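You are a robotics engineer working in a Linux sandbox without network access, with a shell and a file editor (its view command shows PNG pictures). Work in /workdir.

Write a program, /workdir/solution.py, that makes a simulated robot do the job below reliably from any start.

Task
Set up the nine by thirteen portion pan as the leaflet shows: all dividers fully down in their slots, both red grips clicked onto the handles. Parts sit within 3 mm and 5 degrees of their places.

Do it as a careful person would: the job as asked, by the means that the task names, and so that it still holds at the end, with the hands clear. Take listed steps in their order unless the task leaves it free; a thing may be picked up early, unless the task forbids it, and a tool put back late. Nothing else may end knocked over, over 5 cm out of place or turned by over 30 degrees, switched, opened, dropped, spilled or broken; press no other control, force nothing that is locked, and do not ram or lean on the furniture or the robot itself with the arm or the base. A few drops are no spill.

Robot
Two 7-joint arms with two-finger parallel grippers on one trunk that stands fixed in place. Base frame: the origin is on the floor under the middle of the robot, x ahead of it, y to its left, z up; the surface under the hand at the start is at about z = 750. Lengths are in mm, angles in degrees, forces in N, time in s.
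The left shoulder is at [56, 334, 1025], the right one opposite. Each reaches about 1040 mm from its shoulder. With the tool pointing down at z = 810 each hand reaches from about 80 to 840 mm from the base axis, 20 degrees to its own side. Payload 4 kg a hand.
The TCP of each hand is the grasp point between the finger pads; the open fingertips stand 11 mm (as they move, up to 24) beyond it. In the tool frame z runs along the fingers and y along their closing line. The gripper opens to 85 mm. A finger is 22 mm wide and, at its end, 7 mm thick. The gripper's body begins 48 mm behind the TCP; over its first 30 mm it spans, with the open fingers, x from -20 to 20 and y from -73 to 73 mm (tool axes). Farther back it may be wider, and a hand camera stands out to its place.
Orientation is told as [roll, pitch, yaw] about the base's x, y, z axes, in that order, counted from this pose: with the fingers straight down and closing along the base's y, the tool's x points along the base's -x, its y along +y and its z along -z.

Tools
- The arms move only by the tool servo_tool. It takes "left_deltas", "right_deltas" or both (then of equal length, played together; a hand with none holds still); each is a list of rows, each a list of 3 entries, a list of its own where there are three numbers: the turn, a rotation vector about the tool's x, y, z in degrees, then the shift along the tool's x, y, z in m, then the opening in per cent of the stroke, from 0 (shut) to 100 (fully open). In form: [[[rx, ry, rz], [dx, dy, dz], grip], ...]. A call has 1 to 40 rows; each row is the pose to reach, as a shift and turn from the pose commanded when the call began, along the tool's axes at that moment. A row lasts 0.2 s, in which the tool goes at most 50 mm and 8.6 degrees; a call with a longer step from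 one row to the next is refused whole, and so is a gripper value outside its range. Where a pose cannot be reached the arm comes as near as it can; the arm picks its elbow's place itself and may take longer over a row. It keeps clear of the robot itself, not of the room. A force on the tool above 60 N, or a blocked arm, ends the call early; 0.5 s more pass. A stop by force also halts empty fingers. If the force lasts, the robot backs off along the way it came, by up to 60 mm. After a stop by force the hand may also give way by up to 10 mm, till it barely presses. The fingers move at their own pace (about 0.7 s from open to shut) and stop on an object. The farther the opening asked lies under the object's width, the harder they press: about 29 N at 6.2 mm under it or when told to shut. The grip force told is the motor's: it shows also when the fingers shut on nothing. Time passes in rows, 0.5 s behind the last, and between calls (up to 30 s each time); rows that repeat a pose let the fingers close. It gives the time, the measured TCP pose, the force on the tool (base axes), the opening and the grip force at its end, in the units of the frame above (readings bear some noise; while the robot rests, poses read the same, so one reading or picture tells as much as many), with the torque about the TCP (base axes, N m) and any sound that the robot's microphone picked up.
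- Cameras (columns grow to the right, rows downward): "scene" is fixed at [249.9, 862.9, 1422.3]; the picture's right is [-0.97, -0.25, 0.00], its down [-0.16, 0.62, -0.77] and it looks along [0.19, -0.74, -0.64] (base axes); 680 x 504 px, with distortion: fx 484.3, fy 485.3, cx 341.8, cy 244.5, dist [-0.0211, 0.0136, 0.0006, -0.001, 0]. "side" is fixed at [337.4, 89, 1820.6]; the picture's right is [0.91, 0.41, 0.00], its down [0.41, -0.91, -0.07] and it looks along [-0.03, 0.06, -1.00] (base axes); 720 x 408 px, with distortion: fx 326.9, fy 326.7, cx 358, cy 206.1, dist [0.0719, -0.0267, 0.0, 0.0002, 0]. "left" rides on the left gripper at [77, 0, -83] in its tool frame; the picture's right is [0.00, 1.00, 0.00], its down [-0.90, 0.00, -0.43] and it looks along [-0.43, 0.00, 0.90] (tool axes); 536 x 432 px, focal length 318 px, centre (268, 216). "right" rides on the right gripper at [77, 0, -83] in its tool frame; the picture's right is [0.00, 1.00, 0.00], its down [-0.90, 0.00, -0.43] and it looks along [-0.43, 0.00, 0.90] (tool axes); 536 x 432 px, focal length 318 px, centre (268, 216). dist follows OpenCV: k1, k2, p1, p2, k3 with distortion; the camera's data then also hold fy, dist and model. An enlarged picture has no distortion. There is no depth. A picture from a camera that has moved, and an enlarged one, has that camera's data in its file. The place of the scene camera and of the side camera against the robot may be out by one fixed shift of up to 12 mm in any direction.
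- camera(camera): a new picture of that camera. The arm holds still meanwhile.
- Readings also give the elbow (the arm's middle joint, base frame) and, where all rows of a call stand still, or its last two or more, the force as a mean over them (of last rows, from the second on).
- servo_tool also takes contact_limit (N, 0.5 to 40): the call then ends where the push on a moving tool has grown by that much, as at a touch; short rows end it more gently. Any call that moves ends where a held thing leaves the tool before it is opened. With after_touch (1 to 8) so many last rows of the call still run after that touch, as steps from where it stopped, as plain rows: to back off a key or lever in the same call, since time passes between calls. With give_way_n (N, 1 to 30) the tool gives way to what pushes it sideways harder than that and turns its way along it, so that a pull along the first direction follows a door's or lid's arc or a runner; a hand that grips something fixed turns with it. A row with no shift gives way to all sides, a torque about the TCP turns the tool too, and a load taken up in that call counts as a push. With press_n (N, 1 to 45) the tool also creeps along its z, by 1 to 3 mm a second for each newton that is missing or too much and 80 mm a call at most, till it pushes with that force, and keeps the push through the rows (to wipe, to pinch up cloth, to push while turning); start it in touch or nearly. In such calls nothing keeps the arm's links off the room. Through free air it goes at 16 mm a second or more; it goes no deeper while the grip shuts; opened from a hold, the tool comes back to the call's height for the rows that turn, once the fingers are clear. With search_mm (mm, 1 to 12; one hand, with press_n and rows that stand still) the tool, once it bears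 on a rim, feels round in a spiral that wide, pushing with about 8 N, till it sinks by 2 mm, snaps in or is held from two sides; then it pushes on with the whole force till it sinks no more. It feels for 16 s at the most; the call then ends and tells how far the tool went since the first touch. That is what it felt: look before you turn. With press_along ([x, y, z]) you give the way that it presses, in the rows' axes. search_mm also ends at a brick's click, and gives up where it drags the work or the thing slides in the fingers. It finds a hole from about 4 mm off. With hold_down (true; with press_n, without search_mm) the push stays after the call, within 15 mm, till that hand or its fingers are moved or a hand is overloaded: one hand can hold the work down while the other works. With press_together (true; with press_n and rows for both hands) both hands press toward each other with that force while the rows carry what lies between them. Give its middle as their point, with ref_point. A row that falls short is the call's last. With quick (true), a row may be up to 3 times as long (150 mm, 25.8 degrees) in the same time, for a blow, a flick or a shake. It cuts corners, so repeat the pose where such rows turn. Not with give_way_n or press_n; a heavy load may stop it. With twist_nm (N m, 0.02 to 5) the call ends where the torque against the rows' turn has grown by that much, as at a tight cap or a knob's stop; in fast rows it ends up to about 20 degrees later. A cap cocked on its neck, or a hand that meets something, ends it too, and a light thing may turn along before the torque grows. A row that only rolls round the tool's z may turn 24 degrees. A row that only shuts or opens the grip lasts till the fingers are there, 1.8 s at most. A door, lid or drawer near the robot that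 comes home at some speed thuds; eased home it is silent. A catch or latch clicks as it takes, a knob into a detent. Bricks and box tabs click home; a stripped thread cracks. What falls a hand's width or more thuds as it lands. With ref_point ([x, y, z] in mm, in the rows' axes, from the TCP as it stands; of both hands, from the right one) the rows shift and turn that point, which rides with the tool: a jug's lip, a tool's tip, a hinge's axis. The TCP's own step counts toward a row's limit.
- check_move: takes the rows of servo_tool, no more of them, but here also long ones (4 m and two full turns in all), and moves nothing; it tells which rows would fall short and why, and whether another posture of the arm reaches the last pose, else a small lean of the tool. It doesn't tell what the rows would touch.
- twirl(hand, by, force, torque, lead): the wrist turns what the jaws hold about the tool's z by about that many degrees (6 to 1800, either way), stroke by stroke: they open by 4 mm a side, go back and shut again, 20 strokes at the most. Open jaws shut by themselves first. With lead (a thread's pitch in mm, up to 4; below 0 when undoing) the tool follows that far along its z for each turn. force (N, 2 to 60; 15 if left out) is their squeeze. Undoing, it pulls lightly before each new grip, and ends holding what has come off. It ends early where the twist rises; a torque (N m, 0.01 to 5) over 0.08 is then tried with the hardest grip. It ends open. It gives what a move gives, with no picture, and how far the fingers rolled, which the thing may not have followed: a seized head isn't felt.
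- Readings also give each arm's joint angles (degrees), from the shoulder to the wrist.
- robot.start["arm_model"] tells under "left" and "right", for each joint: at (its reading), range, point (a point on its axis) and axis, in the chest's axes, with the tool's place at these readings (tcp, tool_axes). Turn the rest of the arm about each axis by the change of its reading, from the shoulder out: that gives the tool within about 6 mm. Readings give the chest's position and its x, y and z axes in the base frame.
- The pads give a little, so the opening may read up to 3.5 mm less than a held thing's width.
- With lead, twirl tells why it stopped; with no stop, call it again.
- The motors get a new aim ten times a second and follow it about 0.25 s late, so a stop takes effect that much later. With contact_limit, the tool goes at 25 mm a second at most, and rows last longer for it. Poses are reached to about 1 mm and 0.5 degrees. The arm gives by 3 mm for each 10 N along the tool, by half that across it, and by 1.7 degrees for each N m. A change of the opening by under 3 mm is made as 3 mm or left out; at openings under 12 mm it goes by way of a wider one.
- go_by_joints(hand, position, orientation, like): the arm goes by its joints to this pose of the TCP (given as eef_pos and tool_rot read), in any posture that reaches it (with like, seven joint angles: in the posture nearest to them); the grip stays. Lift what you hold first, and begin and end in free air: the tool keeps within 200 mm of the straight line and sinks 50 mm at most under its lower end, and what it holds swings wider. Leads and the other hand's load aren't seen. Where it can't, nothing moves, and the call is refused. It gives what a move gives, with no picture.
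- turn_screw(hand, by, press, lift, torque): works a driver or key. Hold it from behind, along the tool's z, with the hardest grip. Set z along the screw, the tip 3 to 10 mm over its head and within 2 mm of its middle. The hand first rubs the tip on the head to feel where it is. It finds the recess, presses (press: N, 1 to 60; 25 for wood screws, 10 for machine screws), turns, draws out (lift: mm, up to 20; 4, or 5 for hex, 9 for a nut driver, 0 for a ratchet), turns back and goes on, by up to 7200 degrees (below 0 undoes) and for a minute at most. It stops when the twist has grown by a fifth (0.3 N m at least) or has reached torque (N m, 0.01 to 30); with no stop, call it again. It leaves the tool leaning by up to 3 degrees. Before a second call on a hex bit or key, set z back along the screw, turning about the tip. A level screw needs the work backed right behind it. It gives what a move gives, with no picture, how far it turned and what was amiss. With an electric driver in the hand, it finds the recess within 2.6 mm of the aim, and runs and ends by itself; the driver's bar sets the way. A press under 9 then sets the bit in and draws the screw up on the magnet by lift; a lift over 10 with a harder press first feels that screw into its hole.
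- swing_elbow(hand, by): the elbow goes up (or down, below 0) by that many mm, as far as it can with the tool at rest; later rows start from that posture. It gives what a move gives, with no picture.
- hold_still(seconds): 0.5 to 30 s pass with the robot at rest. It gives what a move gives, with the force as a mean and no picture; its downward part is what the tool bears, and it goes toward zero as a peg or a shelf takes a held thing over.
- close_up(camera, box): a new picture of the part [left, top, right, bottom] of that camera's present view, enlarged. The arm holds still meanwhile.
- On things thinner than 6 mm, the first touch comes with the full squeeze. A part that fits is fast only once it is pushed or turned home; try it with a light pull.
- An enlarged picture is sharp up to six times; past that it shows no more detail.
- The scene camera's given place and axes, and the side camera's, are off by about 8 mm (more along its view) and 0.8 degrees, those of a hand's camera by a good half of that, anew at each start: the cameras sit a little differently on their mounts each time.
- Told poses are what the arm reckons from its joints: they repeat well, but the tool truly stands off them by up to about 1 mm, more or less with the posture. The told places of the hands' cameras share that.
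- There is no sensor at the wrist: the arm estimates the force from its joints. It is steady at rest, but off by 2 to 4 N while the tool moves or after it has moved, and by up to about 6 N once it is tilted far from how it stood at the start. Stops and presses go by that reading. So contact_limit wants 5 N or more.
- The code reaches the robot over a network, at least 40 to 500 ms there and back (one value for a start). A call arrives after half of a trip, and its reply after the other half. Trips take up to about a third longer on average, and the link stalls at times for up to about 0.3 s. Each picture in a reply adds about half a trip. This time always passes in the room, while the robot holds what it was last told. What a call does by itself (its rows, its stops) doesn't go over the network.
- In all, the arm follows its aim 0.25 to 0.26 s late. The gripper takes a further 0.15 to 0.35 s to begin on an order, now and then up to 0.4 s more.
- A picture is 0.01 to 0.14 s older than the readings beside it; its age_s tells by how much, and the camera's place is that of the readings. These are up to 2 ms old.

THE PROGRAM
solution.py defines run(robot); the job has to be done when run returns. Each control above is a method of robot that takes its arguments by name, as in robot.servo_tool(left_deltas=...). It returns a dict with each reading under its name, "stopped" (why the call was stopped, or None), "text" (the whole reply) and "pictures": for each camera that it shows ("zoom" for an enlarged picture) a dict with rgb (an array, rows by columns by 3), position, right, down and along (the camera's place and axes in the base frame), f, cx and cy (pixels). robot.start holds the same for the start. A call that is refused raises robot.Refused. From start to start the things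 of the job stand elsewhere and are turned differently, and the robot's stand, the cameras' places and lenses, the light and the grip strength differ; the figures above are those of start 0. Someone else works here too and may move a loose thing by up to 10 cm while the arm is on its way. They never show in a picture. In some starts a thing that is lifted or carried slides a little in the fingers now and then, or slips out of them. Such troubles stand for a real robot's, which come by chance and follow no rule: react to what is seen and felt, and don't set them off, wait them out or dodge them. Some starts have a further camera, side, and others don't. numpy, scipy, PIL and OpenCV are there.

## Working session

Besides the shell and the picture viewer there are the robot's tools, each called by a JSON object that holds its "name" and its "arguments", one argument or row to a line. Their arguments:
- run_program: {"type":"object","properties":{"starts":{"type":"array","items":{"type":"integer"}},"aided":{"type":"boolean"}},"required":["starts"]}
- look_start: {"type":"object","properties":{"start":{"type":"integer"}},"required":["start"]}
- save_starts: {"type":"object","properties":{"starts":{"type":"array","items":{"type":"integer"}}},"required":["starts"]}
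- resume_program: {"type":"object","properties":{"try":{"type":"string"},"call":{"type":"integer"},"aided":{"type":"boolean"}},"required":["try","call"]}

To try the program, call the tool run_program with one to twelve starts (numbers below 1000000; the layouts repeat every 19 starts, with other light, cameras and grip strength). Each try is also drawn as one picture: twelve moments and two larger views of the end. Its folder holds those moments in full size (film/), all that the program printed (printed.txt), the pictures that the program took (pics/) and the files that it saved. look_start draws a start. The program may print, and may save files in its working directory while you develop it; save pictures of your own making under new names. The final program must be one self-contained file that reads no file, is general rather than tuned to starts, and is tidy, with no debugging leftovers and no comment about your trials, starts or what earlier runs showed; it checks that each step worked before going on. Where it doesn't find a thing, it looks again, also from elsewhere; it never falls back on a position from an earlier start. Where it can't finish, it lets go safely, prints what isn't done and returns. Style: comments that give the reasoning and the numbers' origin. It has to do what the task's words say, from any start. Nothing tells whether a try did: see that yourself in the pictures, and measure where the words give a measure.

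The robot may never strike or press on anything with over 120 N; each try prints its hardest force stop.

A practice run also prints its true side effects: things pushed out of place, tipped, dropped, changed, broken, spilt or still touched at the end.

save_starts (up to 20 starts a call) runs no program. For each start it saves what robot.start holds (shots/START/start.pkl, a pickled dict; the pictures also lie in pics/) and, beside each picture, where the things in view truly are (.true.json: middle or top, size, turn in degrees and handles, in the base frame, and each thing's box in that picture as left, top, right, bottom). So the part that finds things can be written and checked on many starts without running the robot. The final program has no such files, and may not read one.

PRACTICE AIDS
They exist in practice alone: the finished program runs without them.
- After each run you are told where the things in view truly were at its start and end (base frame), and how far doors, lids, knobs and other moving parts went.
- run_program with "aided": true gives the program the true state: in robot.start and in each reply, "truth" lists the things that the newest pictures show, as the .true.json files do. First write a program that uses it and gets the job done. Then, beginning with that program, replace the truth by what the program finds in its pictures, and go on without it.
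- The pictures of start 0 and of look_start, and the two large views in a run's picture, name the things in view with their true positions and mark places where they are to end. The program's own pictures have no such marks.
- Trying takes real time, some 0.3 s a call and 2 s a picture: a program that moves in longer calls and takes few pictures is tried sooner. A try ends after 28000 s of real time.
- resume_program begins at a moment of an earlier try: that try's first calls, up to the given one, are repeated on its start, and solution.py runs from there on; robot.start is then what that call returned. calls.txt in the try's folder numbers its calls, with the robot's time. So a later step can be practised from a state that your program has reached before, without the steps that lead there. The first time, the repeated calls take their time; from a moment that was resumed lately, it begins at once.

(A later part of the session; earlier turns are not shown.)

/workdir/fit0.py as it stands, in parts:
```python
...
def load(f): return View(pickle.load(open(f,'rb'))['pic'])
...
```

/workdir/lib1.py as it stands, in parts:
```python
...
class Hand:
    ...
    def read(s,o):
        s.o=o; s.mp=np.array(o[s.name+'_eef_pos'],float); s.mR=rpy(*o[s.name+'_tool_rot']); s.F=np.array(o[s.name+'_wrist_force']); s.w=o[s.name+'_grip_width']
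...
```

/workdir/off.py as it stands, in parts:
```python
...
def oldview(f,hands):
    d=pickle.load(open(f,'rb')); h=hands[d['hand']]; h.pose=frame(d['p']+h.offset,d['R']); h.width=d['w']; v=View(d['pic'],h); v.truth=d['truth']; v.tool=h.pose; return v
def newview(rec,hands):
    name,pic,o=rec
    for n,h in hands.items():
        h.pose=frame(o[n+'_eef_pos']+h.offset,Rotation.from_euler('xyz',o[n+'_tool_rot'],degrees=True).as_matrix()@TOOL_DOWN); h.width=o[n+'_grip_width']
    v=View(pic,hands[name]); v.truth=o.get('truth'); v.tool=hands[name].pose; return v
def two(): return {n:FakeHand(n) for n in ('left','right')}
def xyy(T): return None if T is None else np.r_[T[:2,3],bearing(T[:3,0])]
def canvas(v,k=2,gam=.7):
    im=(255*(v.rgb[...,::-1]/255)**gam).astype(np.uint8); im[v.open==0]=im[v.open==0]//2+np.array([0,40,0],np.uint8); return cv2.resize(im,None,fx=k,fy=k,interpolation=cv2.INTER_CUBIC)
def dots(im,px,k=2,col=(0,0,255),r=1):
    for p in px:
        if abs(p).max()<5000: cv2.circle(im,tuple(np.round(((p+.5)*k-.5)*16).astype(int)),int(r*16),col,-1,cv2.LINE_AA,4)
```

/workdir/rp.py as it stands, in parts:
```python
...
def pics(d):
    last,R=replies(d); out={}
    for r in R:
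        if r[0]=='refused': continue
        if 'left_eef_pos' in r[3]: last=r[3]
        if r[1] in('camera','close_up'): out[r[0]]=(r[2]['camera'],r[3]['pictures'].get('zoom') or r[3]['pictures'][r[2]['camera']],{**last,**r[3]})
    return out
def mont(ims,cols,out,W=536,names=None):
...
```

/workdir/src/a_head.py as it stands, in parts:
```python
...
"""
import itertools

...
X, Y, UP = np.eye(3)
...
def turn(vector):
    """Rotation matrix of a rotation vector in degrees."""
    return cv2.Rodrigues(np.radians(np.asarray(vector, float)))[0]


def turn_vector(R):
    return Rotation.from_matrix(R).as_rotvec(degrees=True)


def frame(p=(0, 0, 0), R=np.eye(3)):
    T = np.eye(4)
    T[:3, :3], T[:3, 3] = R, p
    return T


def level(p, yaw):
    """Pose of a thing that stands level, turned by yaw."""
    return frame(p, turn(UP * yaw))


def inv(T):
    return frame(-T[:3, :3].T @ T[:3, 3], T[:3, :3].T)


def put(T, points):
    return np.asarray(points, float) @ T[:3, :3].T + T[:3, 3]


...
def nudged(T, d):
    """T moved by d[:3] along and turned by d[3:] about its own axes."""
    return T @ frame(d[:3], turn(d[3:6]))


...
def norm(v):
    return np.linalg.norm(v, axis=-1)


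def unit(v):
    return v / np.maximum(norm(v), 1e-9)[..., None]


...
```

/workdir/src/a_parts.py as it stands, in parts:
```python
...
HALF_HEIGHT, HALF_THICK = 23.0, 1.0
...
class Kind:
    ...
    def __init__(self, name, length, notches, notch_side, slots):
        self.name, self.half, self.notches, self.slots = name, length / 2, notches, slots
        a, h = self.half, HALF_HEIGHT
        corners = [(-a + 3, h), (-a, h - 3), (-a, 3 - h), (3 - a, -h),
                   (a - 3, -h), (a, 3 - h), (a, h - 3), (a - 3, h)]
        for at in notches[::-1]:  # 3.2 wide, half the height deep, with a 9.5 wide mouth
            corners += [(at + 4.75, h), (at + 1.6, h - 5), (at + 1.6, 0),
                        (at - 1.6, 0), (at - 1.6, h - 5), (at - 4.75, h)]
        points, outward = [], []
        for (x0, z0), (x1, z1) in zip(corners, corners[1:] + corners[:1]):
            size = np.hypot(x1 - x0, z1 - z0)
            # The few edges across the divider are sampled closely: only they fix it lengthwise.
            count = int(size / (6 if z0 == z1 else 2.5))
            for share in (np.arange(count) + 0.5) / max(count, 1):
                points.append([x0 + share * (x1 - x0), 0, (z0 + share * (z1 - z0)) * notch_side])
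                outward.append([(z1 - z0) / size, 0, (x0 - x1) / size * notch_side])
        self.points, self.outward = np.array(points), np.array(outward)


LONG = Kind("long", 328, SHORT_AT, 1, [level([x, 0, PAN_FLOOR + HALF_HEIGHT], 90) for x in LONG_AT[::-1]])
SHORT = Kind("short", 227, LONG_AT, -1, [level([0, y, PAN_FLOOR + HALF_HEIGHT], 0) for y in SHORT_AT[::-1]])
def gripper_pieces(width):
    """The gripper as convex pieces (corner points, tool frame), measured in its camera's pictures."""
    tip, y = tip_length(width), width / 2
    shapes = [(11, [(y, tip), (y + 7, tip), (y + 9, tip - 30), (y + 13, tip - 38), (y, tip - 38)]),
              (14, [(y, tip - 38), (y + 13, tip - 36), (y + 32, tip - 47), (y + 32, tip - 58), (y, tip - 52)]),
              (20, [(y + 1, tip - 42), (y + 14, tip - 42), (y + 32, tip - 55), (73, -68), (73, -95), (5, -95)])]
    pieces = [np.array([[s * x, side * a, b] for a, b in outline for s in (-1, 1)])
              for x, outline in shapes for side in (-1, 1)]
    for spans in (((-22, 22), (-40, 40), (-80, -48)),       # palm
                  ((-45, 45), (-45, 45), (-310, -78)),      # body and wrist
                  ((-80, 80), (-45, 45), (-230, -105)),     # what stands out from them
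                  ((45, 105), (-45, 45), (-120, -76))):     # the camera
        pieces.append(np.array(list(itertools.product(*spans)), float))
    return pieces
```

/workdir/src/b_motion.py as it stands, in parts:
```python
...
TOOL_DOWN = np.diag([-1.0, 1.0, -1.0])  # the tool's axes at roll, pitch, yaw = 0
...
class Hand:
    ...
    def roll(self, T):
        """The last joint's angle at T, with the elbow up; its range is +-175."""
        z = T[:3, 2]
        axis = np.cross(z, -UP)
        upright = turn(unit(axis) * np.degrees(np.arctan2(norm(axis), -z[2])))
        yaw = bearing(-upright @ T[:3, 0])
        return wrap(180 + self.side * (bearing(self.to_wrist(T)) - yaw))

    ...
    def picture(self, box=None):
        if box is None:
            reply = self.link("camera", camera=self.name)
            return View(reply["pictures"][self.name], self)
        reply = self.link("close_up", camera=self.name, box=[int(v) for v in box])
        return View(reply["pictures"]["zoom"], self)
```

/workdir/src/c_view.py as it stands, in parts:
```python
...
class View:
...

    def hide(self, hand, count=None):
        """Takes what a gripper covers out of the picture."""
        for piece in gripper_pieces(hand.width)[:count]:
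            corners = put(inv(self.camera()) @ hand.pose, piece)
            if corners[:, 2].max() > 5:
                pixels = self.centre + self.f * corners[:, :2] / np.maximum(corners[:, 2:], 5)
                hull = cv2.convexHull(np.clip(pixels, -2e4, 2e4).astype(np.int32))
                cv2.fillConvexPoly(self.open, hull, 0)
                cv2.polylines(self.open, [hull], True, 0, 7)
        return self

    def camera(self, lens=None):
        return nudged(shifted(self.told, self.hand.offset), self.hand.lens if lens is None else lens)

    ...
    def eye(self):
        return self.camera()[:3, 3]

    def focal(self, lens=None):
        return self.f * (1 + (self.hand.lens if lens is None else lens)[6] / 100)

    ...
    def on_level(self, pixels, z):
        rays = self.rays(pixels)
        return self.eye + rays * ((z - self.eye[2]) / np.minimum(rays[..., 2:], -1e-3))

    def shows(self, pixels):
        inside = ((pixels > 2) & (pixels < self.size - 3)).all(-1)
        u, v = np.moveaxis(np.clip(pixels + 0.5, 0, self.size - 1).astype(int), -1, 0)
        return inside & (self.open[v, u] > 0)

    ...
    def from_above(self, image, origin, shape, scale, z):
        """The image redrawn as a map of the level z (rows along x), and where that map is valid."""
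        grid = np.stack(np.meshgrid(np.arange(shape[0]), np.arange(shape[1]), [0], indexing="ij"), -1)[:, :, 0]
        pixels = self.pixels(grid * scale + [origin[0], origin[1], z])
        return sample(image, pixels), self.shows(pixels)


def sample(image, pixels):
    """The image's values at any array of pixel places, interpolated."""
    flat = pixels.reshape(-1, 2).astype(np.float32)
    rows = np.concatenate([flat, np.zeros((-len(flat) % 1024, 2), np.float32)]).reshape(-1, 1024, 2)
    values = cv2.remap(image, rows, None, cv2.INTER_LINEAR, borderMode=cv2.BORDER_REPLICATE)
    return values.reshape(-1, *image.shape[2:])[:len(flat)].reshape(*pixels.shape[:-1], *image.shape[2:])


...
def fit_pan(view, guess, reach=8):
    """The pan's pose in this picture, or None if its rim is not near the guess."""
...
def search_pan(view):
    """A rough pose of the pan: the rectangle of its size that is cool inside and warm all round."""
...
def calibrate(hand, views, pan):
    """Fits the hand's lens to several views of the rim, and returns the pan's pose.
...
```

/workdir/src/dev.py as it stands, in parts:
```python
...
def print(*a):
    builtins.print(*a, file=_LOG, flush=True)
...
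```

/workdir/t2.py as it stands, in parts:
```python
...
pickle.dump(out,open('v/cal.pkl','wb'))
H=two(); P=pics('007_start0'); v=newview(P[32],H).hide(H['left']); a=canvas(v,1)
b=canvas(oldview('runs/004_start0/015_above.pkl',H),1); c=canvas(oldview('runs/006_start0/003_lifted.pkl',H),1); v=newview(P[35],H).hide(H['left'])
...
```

View /workdir/v/a.png

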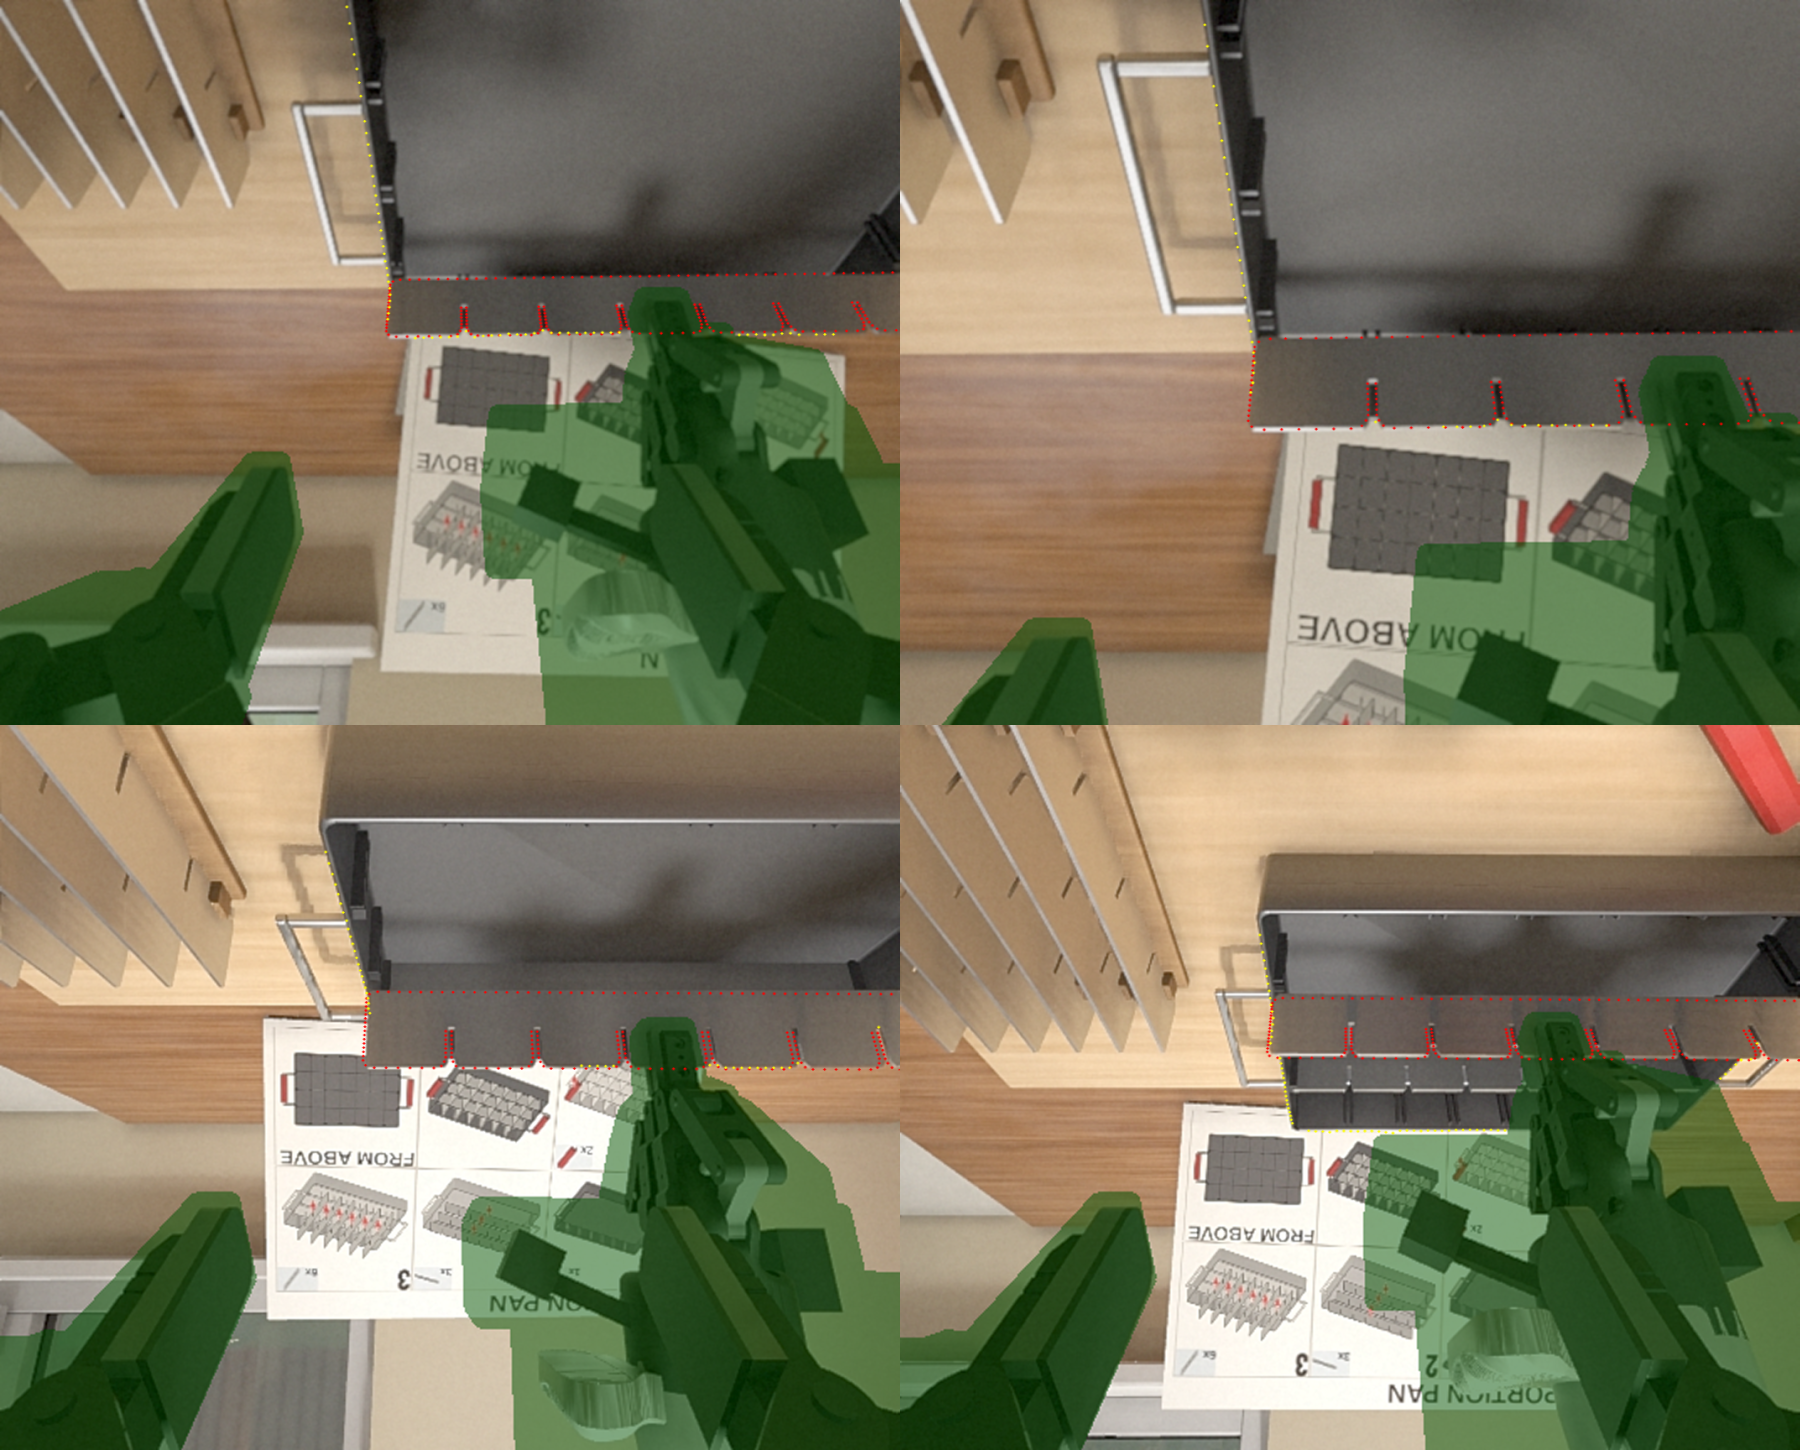

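```bash
cd /workdir && python - <<'E'
s=open('src/a_parts.py').read()
s=s.replace("((45, 105), (-45, 45), (-120, -76))):     # the camera","((45, 102), (-20, 20), (-125, -74))):     # the camera")
s=s.replace("""        self.points, self.outward = np.array(points), np.array(outward)
""","""        self.points, self.outward = np.array(points), np.array(outward)
        self.lengthwise = np.abs(self.outward[:, 0]) < 0.01
        self.corners = np.array(list(itertools.product((-a, a), (-HALF_THICK, HALF_THICK), (-h, h))))
""")
open('src/a_parts.py','w').write(s)
s=open('src/c_view.py').read()
a=s.index('    def hide(self'); b=s.index('    def camera(self')
s=s[:a]+'''    def cover(self, corners, mask=None):
        """Takes what a convex thing with these corners covers out of the picture."""
        local = put(inv(self.camera()), corners)
        if local[:, 2].max() > 5:
            pixels = self.centre + self.f * local[:, :2] / np.maximum(local[:, 2:], 5)
            hull = cv2.convexHull(np.clip(pixels, -2e4, 2e4).astype(np.int32))
            cv2.fillConvexPoly(self.open, hull, 0)
            cv2.polylines(self.open, [hull], True, 0, 7)
        return self

    def hide(self, hand, count=None):
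        for piece in gripper_pieces(hand.width)[:count]:
            self.cover(put(hand.pose, piece))
        return self

    def without(self, corners):
        view = copy.copy(self)
        view.open = self.open.copy()
        return view.cover(corners)

'''.replace(", mask=None","")+s[b:]
open('src/c_view.py','w').write(s)
s=open('src/a_head.py').read().replace("import itertools","import copy\nimport itertools"); open('src/a_head.py','w').write(s)
E
cat > src/d_plates.py <<'E'

# ---------------------------------------------------------------- the dividers
# The dividers mirror what is round them, so only their edges can be relied on.

def variants(pose, steps):
    """The pose, nudged by each row of steps."""
    moves = np.tile(np.eye(4), (len(steps), 1, 1))
    moves[:, :3, 3] = steps[:, :3]
    moves[:, :3, :3] = Rotation.from_rotvec(steps[:, 3:], degrees=True).as_matrix()
    return pose @ moves


def grid(*axes):
    return np.array(list(itertools.product(*axes)), float)


def span(low, high, step):
    return np.arange(low, high + step / 2, step)


def edge_strength(view, pixels, along):
    """0 to 1: how plainly an edge runs through each pixel in that direction; grain gives about 0.1."""
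    slopes = sample(view.slopes, pixels)
    across = norm(slopes[..., :3] * along[..., 1:] - slopes[..., 3:] * along[..., :1])
    other = norm(slopes[..., :3] * along[..., :1] + slopes[..., 3:] * along[..., 1:])
    clear = np.maximum(across - other, 0)
    return clear / (clear + 0.3)


def outline_support(kind, poses, view, chosen):
    """For each pose and chosen point of the outline: the edge strength there, and its weight."""
    local = (inv(view.camera()) @ poses).astype(np.float32)
    R, t = local[:, :3, :3].transpose(0, 2, 1), local[:, None, :3, 3]
    outward = kind.outward[chosen].astype(np.float32)
    points = kind.points[chosen].astype(np.float32) @ R + t
    tangents = np.cross(outward, Y).astype(np.float32) @ R
    to_face = -HALF_THICK * R[:, 1:2] * np.sign((R[:, 1:2] * t).sum(-1, keepdims=True))
    along = unit(tangents[..., :2] * points[..., 2:] - points[..., :2] * tangents[..., 2:])
    near, far = (np.float32(view.focal()) * p[..., :2] / np.maximum(p[..., 2:], 1) + view.centre.astype(np.float32)
                 for p in (points + to_face, points - to_face))
    # Where the 2 mm rim of the sheet faces the camera, it shows a second edge.
    rim_shows = ((outward @ R) * points).sum(-1) < 0
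    strength = edge_strength(view, near, along)
    strength = np.where(rim_shows, (strength + edge_strength(view, far, along)) / 2, strength)
    return strength, view.shows(near)


def match(kind, poses, views, chosen=None):
    """How well the outline fits the views at each pose; the long and the cross edges count alike."""
    if chosen is None:
        return (match(kind, poses, views, kind.lengthwise) + match(kind, poses, views, ~kind.lengthwise)) / 2
    scores = []
    for first in range(0, len(poses), 2000):
        found = [outline_support(kind, poses[first:first + 2000], view, chosen) for view in views]
        total = sum((strength * seen).sum(1) for strength, seen in found)
        count = sum(seen.sum(1) for _, seen in found)
        scores.append(total / np.maximum(count, 0.4 * len(kind.points[chosen]) * len(views)))
    return np.concatenate(scores)


def refine(kind, pose, views, spread, rounds=10, count=120):
    """Climbs to the best match near the pose; spread is the first step size in its six freedoms."""
    random = np.random.default_rng(0)
    middle, cloud = np.zeros(6), random.normal(size=(count, 6)) * spread
    for _ in range(rounds):
        steps = middle + cloud
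        steps[0] = middle
        # Of equal matches, the one nearer to the given pose wins.
        scores = match(kind, variants(pose, steps), views) - 0.002 * ((steps / np.maximum(spread, 1e-6)) ** 2).sum(1)
        best = steps[np.argsort(-scores)[:count // 8]]
        cloud = random.normal(size=(count, len(best))) @ (best - middle) / np.sqrt(len(best))
        middle = best.mean(0)
    pose = nudged(pose, middle)
    return pose, match(kind, pose[None], views)[0]


def leaders(steps, scores, apart, count):
    """Indices of the best steps that differ from each other by more than apart."""
    chosen = []
    for k in np.argsort(-scores)[:4000]:
        if all((np.abs(steps[k] - steps[j]) > apart).any() for j in chosen):
            chosen.append(k)
            if len(chosen) == count:
                break
    return chosen


def fit_in_plane(kind, guess, views, slide=8, sink=10, pivot=6):
    """A divider whose plane is known, as in the fingers or in a slot: its pose and the match."""
    swing = np.degrees(0.8 / kind.half)  # moves the ends by less than a pixel
    steps = grid([0], [0], span(-sink, sink, 0.7), [0], span(-pivot, pivot, swing), [0])
    scores = match(kind, variants(guess, steps), views, kind.lengthwise)
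    tries = []
    for k in leaders(steps, scores, [1, 1, 2, 1, 3 * swing, 1], 6):
        poses = variants(nudged(guess, steps[k]), grid(span(-slide, slide, 0.5), *[[0]] * 5))
        totals = match(kind, poses, views)
        tries.append((totals.max(), poses[totals.argmax()]))
    tries.sort(key=lambda item: -item[0])
    fits = [refine(kind, pose, views, np.array([0.5, 0.4, 0.5, 0.3, swing / 2, 0.1])) for _, pose in tries[:2]]
    return max(fits, key=lambda item: item[1])

E
cat >> off.py <<'E'
def six(A,B): D=inv(A)@B; return np.r_[D[:3,3],turn_vector(D[:3,:3])]
E
cat > t3.py <<'E'
from off import *
ims=[]
for d in ('007_start0','007_start13','007_start12'):
    H=two(); P=pics(d); g=search_pan(newview(P[13],H)); ks=sorted(P)
    for n,ii in (('left',(15,17,19,21)),('right',(4,6,8,10))):
        p=calibrate(H[n],[newview(P[i],H) for i in ii],g)
        if n=='left': pan=p
        else: H[n].offset=(pan-p)[:3,3]
    for j,i in enumerate(k for k in ks[9:] if P[k][0]=='right'):
        v=newview(P[i],H).hide(H['left']); im=canvas(v,2)
        T=H['left'].pose; tilt=np.degrees(np.arccos(min(1,-T[2,2]))); pl=T@frame([0,0,24],turn(-Y*round(tilt/5)*5)@TOOL_DOWN)@frame([0,0,-1])
        slot=pan@LONG.slots[j//4]
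        if j%4==3: pl=slot
        t=time.time(); f,sc=fit_in_plane(LONG,pl,[v]); t=time.time()-t
        q=fit_pan(v.without(put(f,LONG.corners)),pan,4)
        print(d,i,'inhand',six(pl,f),'%.2f'%sc,'slot',six(slot,f)[:3],'pan',None if q is None else xyy(q)-xyy(pan),round(t,1))
        dots(im,v.pixels(put(f,LONG.points)))
        ims.append(im)
mont([ims[i] for i in (3,8,11,23)],2,'v/a.png',800)
E
python t3.py
```

```text
007_start0 32 inhand [ 0.9  -0.09 -0.35  0.02 -1.03 -0.01] 0.62 slot [ 0.48  0.17 53.75] pan [-0.02  1.14 -0.12] 0.2
007_start0 33 inhand [ 0.6   0.07 -0.03  0.08 -0.91  0.  ] 0.73 slot [ 0.18  0.33 54.07] pan None 0.2
007_start0 35 inhand [ 0.96 -0.02 -0.32 -0.06 -0.65 -0.01] 0.67 slot [ 0.44  0.15 53.69] pan [-0.03  1.21 -0.07] 0.2
007_start0 41 inhand [-1.81 -0.13  9.51  0.05  1.75 -0.03] 0.29 slot [-1.81 -0.13  9.51] pan [-0.62  1.03 -0.24] 0.2
007_start0 51 inhand [ 1.15  0.13  0.56  0.12  0.69 -0.02] 0.45 slot [-0.11  0.24 54.07] pan [-1.19  0.79 -0.14] 0.2
007_start0 52 inhand [ 1.99  0.18 -0.39 -0.16  0.16 -0.04] 0.49 slot [ 0.74  0.29 53.12] pan [-0.6  0.7 -0.2] 0.2
007_start0 54 inhand [ 1.63 -0.24 -1.07 -0.08 -0.08 -0.  ] 0.56 slot [ 0.48 -0.12 52.74] pan None 0.2
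007_start0 60 inhand [ 0.88  0.08  2.42  0.32 -0.42 -0.02] 0.54 slot [0.88 0.08 2.42] pan [-0.59  0.76 -0.19] 0.2
007_start0 70 inhand [ 1.88  0.14  1.29  0.04 -0.66 -0.02] 0.52 slot [ 1.59  0.5  54.89] pan [-1.54  0.56 -0.18] 0.2
007_start0 71 inhand [ 1.65  0.24  0.5  -0.16 -0.03 -0.12] 0.56 slot [ 1.36  0.6  54.1 ] pan [-0.91  0.52 -0.21] 0.2
007_start0 73 inhand [ 2.39  0.36  1.47  0.1  -0.07 -0.  ] 0.56 slot [ 2.21  0.81 55.26] pan [-1.67  0.5  -0.15] 0.2
007_start0 79 inhand [ 5.36 -0.12 -2.32 -0.2  -0.65  0.04] 0.49 slot [ 5.36 -0.12 -2.32] pan [-1.99  0.7  -0.13] 0.2
007_start13 32 inhand [ 0.55 -0.18 -1.46  0.08 -0.14 -0.02] 0.68 slot [ 0.87  0.57 52.74] pan [0.01 0.84 0.62] 0.2
007_start13 33 inhand [ 0.82  0.19 -1.64 -0.22  0.6  -0.03] 0.76 slot [ 1.14  0.94 52.56] pan None 0.2
007_start13 35 inhand [ 0.59 -0.27 -0.78 -0.06  0.15 -0.  ] 0.78 slot [ 0.81  0.58 53.13] pan [-0.01  0.37  0.54] 0.2
007_start13 42 inhand [ 1.69  0.3  -0.23  0.29  0.83 -0.08] 0.62 slot [ 1.69  0.3  -0.23] pan [-2.32  0.42  0.47] 0.2
007_start13 52 inhand [ 0.62  0.36  0.86  0.41  0.43 -0.07] 0.62 slot [ 0.38  1.85 54.76] pan [-5.63  0.78  0.52] 0.2
007_start13 53 inhand [ 0.82  0.14 -0.6  -0.01  0.58 -0.02] 0.62 slot [ 0.58  1.62 53.3 ] pan [-4.48  0.64  0.5 ] 0.2
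007_start13 55 inhand [ 0.98 -0.16 -0.85 -0.05  0.2  -0.04] 0.64 slot [ 0.74  1.22 53.05] pan None 0.2
007_start13 61 inhand [ 0.4  -0.02 -1.24  0.22  1.16 -0.1 ] 0.60 slot [ 0.4  -0.02 -1.24] pan [-3.65  0.75  0.45] 0.2
007_start13 72 inhand [ 0.6   0.07 -1.35 -0.03 -0.13 -0.01] 0.61 slot [ 0.36  0.85 52.45] pan [-4.33  0.67  0.68] 0.2
007_start13 73 inhand [ 1.08  0.02 -1.66  0.04 -0.09  0.01] 0.58 slot [ 0.83  0.81 52.14] pan [-3.5   0.5   0.56] 0.2
007_start13 75 inhand [ 0.52 -0.18 -1.03  0.25 -0.06 -0.  ] 0.53 slot [ 0.18  0.6  52.97] pan [-4.45  0.01  0.11] 0.2
007_start13 81 inhand [ 0.84  0.03 -1.45 -0.02  0.47 -0.02] 0.58 slot [ 0.84  0.03 -1.45] pan [2.74 0.57 0.34] 0.2
007_start12 32 inhand [ 0.56  0.07 -2.02 -0.12 -0.19  0.17] 0.68 slot [ 1.09 -0.53 51.78] pan [0.   0.26 0.18] 0.2
007_start12 33 inhand [ 0.09  0.03 -2.38 -0.26  0.45 -0.04] 0.75 slot [ 0.62 -0.57 51.42] pan None 0.2
007_start12 35 inhand [ 0.21  0.32 -1.98 -0.11  0.12  0.04] 0.73 slot [ 0.94 -0.18 51.92] pan [-0.    0.16  0.13] 0.2
007_start12 41 inhand [ 1.42  0.4   0.33  0.47  0.4  -0.02] 0.57 slot [1.42 0.4  0.33] pan [-1.84  0.32  0.11] 0.2
007_start12 51 inhand [-0.32  0.35 -0.92  0.02  0.4   0.01] 0.55 slot [ 1.95  0.62 52.98] pan [0.   0.21 0.03] 0.2
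007_start12 52 inhand [-0.35  0.55 -0.44  0.01  0.15  0.1 ] 0.63 slot [ 1.92  0.82 53.46] pan [0.   0.59 0.12] 0.2
007_start12 54 inhand [-0.27  0.05 -0.72 -0.07  0.01  0.02] 0.68 slot [ 2.1   0.33 53.18] pan None 0.2
007_start12 60 inhand [ 1.58  0.16 -2.19  0.02  0.37 -0.04] 0.56 slot [ 1.58  0.16 -2.19] pan [-2.59  0.27  0.05] 0.2
007_start12 70 inhand [-0.11  0.03 -0.19  0.14  0.42 -0.04] 0.60 slot [ 0.36  0.24 52.51] pan [9.82 0.15 0.1 ] 0.2
007_start12 71 inhand [-0.33  0.31 -0.    0.04  0.4  -0.03] 0.65 slot [ 0.14  0.52 52.7 ] pan [0.   0.57 0.12] 0.2
007_start12 73 inhand [-0.32  0.44  0.75  0.15  0.4  -0.03] 0.63 slot [ 0.16  0.55 53.65] pan [ 0.67 -0.25 -0.2 ] 0.2
007_start12 79 inhand [-0.67  0.05 -1.78  0.09  0.19 -0.03] 0.57 slot [-0.67  0.05 -1.78] pan [ 9.41 -0.08  0.01] 0.2
```

```bash
cd /workdir && cat >> src/d_plates.py <<'E'

def standing(view, kind, pan):
    """Poses of the dividers of this kind that stand upright outside the pan, nearest to it first.

    From above, their top edges mirror the ceiling: thin lines that are much bluer than the wood.
    """
    size = 620
    origin = view.on_level(view.centre, RACK_TOP)[:2] - size / 2
    blue = cv2.GaussianBlur(np.sqrt(view.rgb[..., 2]), (0, 0), 0.6)
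    ridge = cv2.morphologyEx(blue, cv2.MORPH_TOPHAT, np.ones((7, 7), np.uint8))
    lines, valid = view.from_above(np.clip(ridge - 0.4, 0, 1.2) / 1.2, origin, (size, size), 1.0, RACK_TOP)
    lines *= valid
    outline = put(pan, np.array([[1, 1, 0], [1, -1, 0], [-1, -1, 0], [-1, 1, 0]]) * [RIM[0] + 8, RIM[1] + 8, 0])
    cv2.fillConvexPoly(lines, np.rint(outline[:, 1::-1] - origin[::-1]).astype(np.int32), 0)
    length, found = int(2 * kind.half) - 5, []
    weights = np.r_[np.full(20, -0.02), np.full(length, 1 / length), np.full(20, -0.02)]  # the line has to end there
    for yaw in span(-40, 40, 0.5):
        warp = cv2.getRotationMatrix2D((size / 2, size / 2), -yaw, 1)
        score = cv2.filter2D(cv2.warpAffine(lines, warp, (size, size)), -1, weights[:, None])
        score = cv2.blur(score, (2, 1), anchor=(0, 0))
        best = score.max(0)
        for column in np.flatnonzero((best > 0.45) & (best == ndimage.maximum_filter1d(best, 15))):
            place = turn(UP * yaw) @ [score[:, column].argmax() - size / 2, column + 0.5 - size / 2, 0]
            found.append((best[column], level(place + [*(origin + size / 2), RACK_TOP - HALF_HEIGHT], yaw)))
    poses = []
    for _, pose in sorted(found, key=lambda item: -item[0]):
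        if all(abs(put(inv(other), pose[:3, 3])[1]) > 12 for other in poses):
            poses.append(pose)
    return sorted(poses, key=lambda pose: abs(put(inv(pose), pan[:3, 3])[1]))

E
cat > t4.py <<'E'
from off import *
C=pickle.load(open('v/cal.pkl','rb'))
for d in ['004_start0']+[f'005_start{i}' for i in (1,2,3,8,13,16)]:
    H=two()
    for n,f,kind in (('right','005',SHORT),('left','011',LONG)):
        H[n].lens,pan=C[d,n]; v=oldview(f'runs/{d}/{f}_rack.pkl',H); t=time.time()
        S=standing(v,kind,pan); t=time.time()-t; O=standing(v,LONG if kind is SHORT else SHORT,pan)
        tr=np.array([x['centre'] for x in v.truth if x['name']==kind.name+' divider'])
        e=np.array([p[:3,3]-tr[norm(tr-p[:3,3]).argmin()] for p in S]); R=[refine(kind,p,[v],np.array([1.5,.6,.3,.3,.1,.2])) for p in S]
        e2=np.array([p[:3,3]-tr[norm(tr-p[:3,3]).argmin()] for p,_ in R])
        print(d,kind.name,len(S),len(O),round(t,1),'dx',e[:,0].round(1),'dy',e[:,1].round(1),'| dx',e2[:,0].round(1),np.round([s for _,s in R],2))
E
python t4.py
```

```text
004_start0 short 7 6 2.2 dx [50.5  2.3  3.5  1.4  0.9  0.4  1.9] dy [48.6 -1.4 -0.4 -0.4 -0.4 -0.4 -1.4] | dx [49.8  0.9  2.7 -0.8 -0.4  0.7  0.9] [0.23 0.54 0.71 0.78 0.77 0.51 0.45]
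004_start0 long 3 4 2.4 dx [-0.   0.3 -0.4] dy [-1. -1. -1.] | dx [ 0.1  2.  -0.3] [0.62 0.78 0.48]
005_start1 short 7 6 2.2 dx [49.1  0.1  0.1  0.1  0.1  0.1  0.1] dy [47.8 -0.2 -1.2 -0.2 -1.2 -0.2 -1.2] | dx [48.7  0.7  0.1 -1.2  1.3  0.6  0.6] [0.26 0.64 0.62 0.8  0.8  0.5  0.48]
005_start1 long 3 4 2.3 dx [0.8 0.8 1.8] dy [-1.5 -1.5 -1.5] | dx [0.1 1.6 0.8] [0.67 0.75 0.55]
005_start2 short 7 6 2.2 dx [50.3  0.3  1.3  1.3  1.3  1.3  1.3] dy [48.6  0.6  0.6  0.6 -0.4 -0.4 -0.4] | dx [50.   0.8  1.7  1.3  2.6  1.   0.8] [0.25 0.66 0.61 0.79 0.88 0.54 0.52]
005_start2 long 3 4 2.4 dx [0.4 0.8 1.1] dy [-1.6 -0.6 -0.7] | dx [0.3 1.8 3.1] [0.64 0.79 0.52]
005_start3 short 7 6 2.1 dx [51.6  2.6  3.   1.6  1.6  2.6  1.6] dy [48.7  1.7  1.6  1.7  0.7  0.7  0.7] | dx [51.2  0.8  2.5  1.4  2.5  1.3  2. ] [0.23 0.58 0.59 0.8  0.86 0.5  0.47]
005_start3 long 3 4 2.3 dx [1. 1. 1.] dy [0.2 1.2 1.2] | dx [0.8 5.1 2.2] [0.62 0.78 0.49]
005_start8 short 7 6 2.2 dx [50.   0.   1.   0.   0.   1.7  1. ] dy [46.9 -0.1 -1.1 -0.1 -1.1 -0.1 -1.1] | dx [50.5  0.9 -0.6 -0.8 -0.6  0.5  0.2] [0.24 0.59 0.59 0.8  0.79 0.49 0.49]
005_start8 long 3 4 2.5 dx [ 0.3 -0.7  0.3] dy [-0.4  0.6 -0.4] | dx [ 0.  -2.6 -0. ] [0.66 0.82 0.52]
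005_start13 short 7 6 2.3 dx [88.4  0.4 -0.6 -0.6  0.4  0.4  0.4] dy [48.7  0.7  0.7  0.7  0.7  0.7  0.7] | dx [89.6 -0.4  0.1 -1.9  0.9  1.1  0.3] [0.22 0.67 0.65 0.79 0.79 0.53 0.53]
005_start13 long 3 4 2.4 dx [0.1 0.5 0.8] dy [0.1 0.1 0.1] | dx [-0.  -1.8 -2.2] [0.63 0.77 0.51]
005_start16 short 7 6 2.2 dx [72.9  1.5  4.9  0.7  1.   1.2  2.5] dy [48.9 -0.9 -0.1  0.  -1.  -1.  -1. ] | dx [73.9  1.4  1.2 -0.5  2.3  1.4  1.2] [0.21 0.65 0.62 0.79 0.87 0.52 0.5 ]
005_start16 long 3 4 2.3 dx [-1.7  1.   0.6] dy [-1.9 -1.9 -1.9] | dx [-1.2  4.2  1.5] [0.64 0.79 0.51]
```

```bash
cd /workdir && python - <<'E'
s=open('src/d_plates.py').read()
a=s.index("    length, found = int(2"); b=s.index("    poses = []\n    for _, pose in sorted(found")
s=s[:a]+'''    # The line has to be there near both ends, and to stop at them.
    along = np.abs(span(-kind.half - 18, kind.half + 18, 1))
    weights = np.where(along < kind.half - 2, 0.25 / kind.half + 0.01 * (along > kind.half - 27), -0.02)
    found = []
    for yaw in span(-40, 40, 0.8):
        warp = cv2.getRotationMatrix2D((size / 2, size / 2), -yaw, 1)
        score = cv2.filter2D(cv2.warpAffine(lines, warp, (size, size)), -1, weights[:, None])
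        score = cv2.blur(score, (3, 1))
        best = score.max(0)
        for column in np.flatnonzero((best > 0.5) & (best == ndimage.maximum_filter1d(best, 15))):
            place = turn(UP * yaw) @ [score[:, column].argmax() - size / 2, column - size / 2, 0]
            found.append((best[column], level(place + [*(origin + size / 2), RACK_TOP - HALF_HEIGHT], yaw)))
'''+s[b:]
s=s.replace("    for _, pose in sorted(found, key=lambda item: -item[0]):\n        if all(abs(put(inv(other), pose[:3, 3])[1]) > 12 for other in poses):\n            poses.append(pose)\n","    for _, pose in sorted(found, key=lambda item: -item[0]):\n        if all(abs(put(inv(other), pose[:3, 3])[1]) > 12 for other in poses):\n            poses.append(pose)\n            DBG.append(_)\n")
open('src/d_plates.py','w').write(s)
s=open('t4.py').read().replace("C=pickle","import off; DBG=off.DBG=[]\nC=pickle").replace("e2[:,0].round(1),np.round([s for _,s in R],2))","e2[:,1].round(1),np.round(DBG,2)); DBG.clear()")
open('t4.py','w').write(s)
E
python t4.py | sed 's/  */ /g'; sed -i '/DBG.append/d' src/d_plates.py
```

```text
004_start0 short 6 6 1.4 dx [0.5 2. 0.4 0.8 1.2 1.6] dy [-0.9 -0.9 -0.9 -0.9 -0.9 -0.9] | dx [-0.8 1.5 -1.1 -1.1 -1.2 -0.9] [0.89 0.88 0.87 0.86 0.85 0.79 0.57 0.57 0.56 0.56 0.55 0.54]
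004_start0 long 3 2 1.5 dx [-0.2 -2.7 -0.3] dy [-0.5 -0.6 -0.5] | dx [-0.8 -0.2 -0.2] [0.74 0.69 0.55 0.58 0.53]
005_start1 short 7 6 1.4 dx [ 0.1 -1. 0.1 0.1 0.1 0.1 0.1] dy [-0.7 14.5 -0.7 -0.7 -0.7 -0.7 -0.7] | dx [ -0.5 -14. -0.9 -0.4 -1.2 -1. -1. ] [0.92 0.91 0.9 0.88 0.87 0.86 0.5 0.58 0.57 0.57 0.56 0.55 0.55]
005_start1 long 3 3 1.5 dx [0.8 0.8 0.8] dy [-1. -1. -1.] | dx [-1.4 -1.1 -0.6] [0.75 0.73 0.71 0.54 0.53 0.5 ]
005_start2 short 6 6 1.4 dx [-0.7 2.3 1.3 1.3 1.3 1.3] dy [ 0.1 0.1 0.1 0.1 0.1 -0.9] | dx [ 0.2 0.1 0.8 -0.5 -0.6 -0.4] [0.84 0.84 0.82 0.82 0.82 0.77 0.54 0.54 0.54 0.53 0.52 0.51]
005_start2 long 3 3 1.5 dx [-0.8 -0.2 0.3] dy [-1.1 -1.1 -1.1] | dx [-0.9 -0.4 -0.5] [0.81 0.81 0.8 0.62 0.58 0.57]
005_start3 short 6 6 1.4 dx [ 2.6 2.6 2.6 1.6 2.6 -2.4] dy [1.2 1.2 1.2 1.2 1.2 1.2] | dx [1.5 1.7 1.5 0.7 1. 1. ] [0.87 0.86 0.86 0.84 0.82 0.77 0.58 0.57 0.57 0.57 0.56 0.54]
005_start3 long 3 4 1.4 dx [2. 1. 1.] dy [0.7 0.7 0.7] | dx [0.9 0.9 1.4] [0.82 0.81 0.78 0.59 0.58 0.58 0.5 ]
005_start8 short 6 6 1.3 dx [0. 0. 0. 0. 1. 0.] dy [-0.6 -0.6 -0.6 -0.6 -0.6 -0.6] | dx [-0.5 -0.2 -0.5 -1.2 -0.9 -0.6] [0.91 0.91 0.9 0.88 0.87 0.79 0.58 0.58 0.57 0.57 0.57 0.54]
005_start8 long 3 3 1.5 dx [0.3 0.3 0.3] dy [0.1 0.1 0.1] | dx [-0. 0.6 0.7] [0.78 0.74 0.73 0.61 0.55 0.55]
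005_start13 short 6 6 1.4 dx [ 0.4 -0.6 0.4 -0.6 0.4 0.4] dy [1.2 1.2 1.2 1.2 1.2 0.2] | dx [0.7 0.7 0.9 0.1 0.2 0.5] [0.86 0.86 0.86 0.86 0.85 0.81 0.55 0.54 0.54 0.53 0.53 0.53]
005_start13 long 3 3 1.5 dx [-0.1 0.5 1.1] dy [-0.4 0.6 0.6] | dx [-0. 0.8 0.6] [0.82 0.79 0.76 0.65 0.62 0.59]
005_start16 short 6 4 1.3 dx [1.8 3.2 0.6 1. 1.4 1.9] dy [-0.4 -0.4 -0.4 -0.4 -0.4 -0.4] | dx [-0.5 -0.5 -0. -1. -0.9 -0.6] [0.86 0.85 0.84 0.8 0.77 0.71 0.55 0.55 0.55 0.54]
005_start16 long 3 3 1.4 dx [-2.1 -1.1 -0.1] dy [-1.4 -1.4 -1.4] | dx [-1.8 -1.1 -1.2] [0.78 0.73 0.73 0.61 0.59 0.57]
```

```bash
cd /workdir && python - <<'E'
s=open('src/d_plates.py').read()
a=s.index("    blue = cv2.Gauss"); b=s.index("    lines *= valid")
s=s[:a]+'''    cool = cv2.GaussianBlur(view.rgb[..., 2] - 0.5 * view.rgb[..., 0], (0, 0), 0.6)  # about 0 on wood
    ridge = cv2.morphologyEx(cool, cv2.MORPH_TOPHAT, np.ones((7, 7), np.uint8))
    lines, valid = view.from_above(np.clip(ridge / 16 - 0.3, 0, 1), origin, (size, size), 1.0, RACK_TOP)
'''+s[b:]
a=s.index("    # The line has to be there near both"); b=s.index("        best = score.max(0)")
s=s[:a]+'''    end, found = int(kind.half) - 2, []
    for yaw in span(-40, 40, 0.8):
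        turned = cv2.warpAffine(lines, cv2.getRotationMatrix2D((size / 2, size / 2), -yaw, 1), (size, size))
        # The line has to be there all along, and to stop at both ends.
        whole, piece = cv2.blur(turned, (3, 2 * end + 1)), cv2.blur(turned, (3, 21))
        ends = [np.roll(piece, s * (end - 10), 0) - np.roll(piece, s * (end + 11), 0) for s in (-1, 1)]
        score = np.minimum(np.minimum(*ends), whole) * 0.5 + (sum(ends) + 2 * whole) / 8
'''+s[b:]
s=s.replace("            poses.append(pose)\n","            poses.append(pose)\n            DBG.append(_)\n").replace("(best > 0.5)","(best > 0.3)")
open('src/d_plates.py','w').write(s)
E
python t4.py | sed 's/  */ /g;s/| dx[^]]*]//;s/dy[^]]*]//'; sed -i '/DBG.append/d;s/best > 0.3/best > 0.5/' src/d_plates.py
```

```text
004_start0 short 12 0 0.3 dx [51.7 -1.4 0.5 1. 0.7 0.4 -0.5 0.8 0.6 -1.7 0.2 0.6]   [0.94 0.94 0.94 0.92 0.91 0.89 0.41 0.4 0.4 0.39 0.37 0.34]
004_start0 long 5 6 0.3 dx [-0.2 -0.5 -0.7 0.4 -1.3]   [0.81 0.78 0.74 0.31 0.3 0.51 0.49 0.41 0.34 0.33 0.33]
005_start1 short 12 3 0.3 dx [-2.5 0.1 -1. 2.8 0.1 0.1 -0.9 -0.5 0.1 0.1 1.4 0.1]   [0.96 0.96 0.95 0.95 0.93 0.93 0.41 0.41 0.39 0.38 0.36 0.33 0.34 0.31 0.3 ]
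005_start1 long 5 6 0.3 dx [-0.2 -1.6 0.8 1. 0.8]   [0.88 0.85 0.85 0.32 0.32 0.51 0.5 0.5 0.34 0.33 0.31]
005_start2 short 12 0 0.3 dx [51.8 0.3 -1.6 1.3 0.4 -0.2 1.3 1.3 1.6 1.3 1. 1.3]   [0.95 0.94 0.92 0.92 0.91 0.86 0.4 0.37 0.37 0.35 0.33 0.31]
005_start2 long 5 10 0.3 dx [0.2 2.3 0.8 1.2 1.3]   [0.9 0.89 0.88 0.36 0.34 0.53 0.49 0.49 0.41 0.38 0.37 0.37 0.36 0.32 0.3 ]
005_start3 short 13 2 0.3 dx [-2.7 52.9 1.6 -0.9 2. 0.6 -0.3 0.6 1.6 3. 2.2 0.6 -0.4]   [0.93 0.92 0.91 0.91 0.9 0.9 0.4 0.4 0.39 0.38 0.37 0.35 0.33 0.31 0.3 ]
005_start3 long 5 8 0.3 dx [ 1. 1.8 0. -0.7 1. ]   [0.93 0.93 0.91 0.33 0.32 0.5 0.5 0.44 0.36 0.35 0.34 0.34 0.32]
005_start8 short 12 0 0.3 dx [52.2 0. -1.1 -1.4 -1. 0. -0.5 0. 2. 0. 1.3 0. ]   [0.95 0.95 0.94 0.93 0.93 0.92 0.4 0.39 0.38 0.37 0.36 0.32]
005_start8 long 5 8 0.3 dx [-0.7 0.3 -0.7 1.9 0.3]   [0.9 0.88 0.88 0.34 0.32 0.49 0.49 0.45 0.34 0.34 0.34 0.32 0.32]
005_start13 short 13 2 0.2 dx [-3.9 49.7 -0.6 0.4 1. -0.6 -0.6 1.8 -0.6 0.2 0.4 0.6 -0.6]   [0.95 0.95 0.94 0.93 0.93 0.93 0.4 0.39 0.39 0.39 0.36 0.34 0.33 0.33 0.33]
005_start13 long 5 9 0.3 dx [-0.1 2. 0.5 0.9 1.1]   [0.94 0.91 0.89 0.35 0.34 0.58 0.51 0.45 0.37 0.37 0.36 0.33 0.33 0.31]
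005_start16 short 12 1 0.3 dx [51.8 0.8 1.4 -0.1 0.2 0.6 1.6 1. 3.5 1.4 -0.8 1.9]   [0.92 0.92 0.91 0.9 0.84 0.8 0.38 0.37 0.37 0.36 0.34 0.31 0.33]
005_start16 long 5 8 0.3 dx [-1.1 0.9 -0.1 0.3 -0.1]   [0.9 0.89 0.79 0.36 0.35 0.55 0.53 0.52 0.36 0.35 0.35 0.35 0.32]
```

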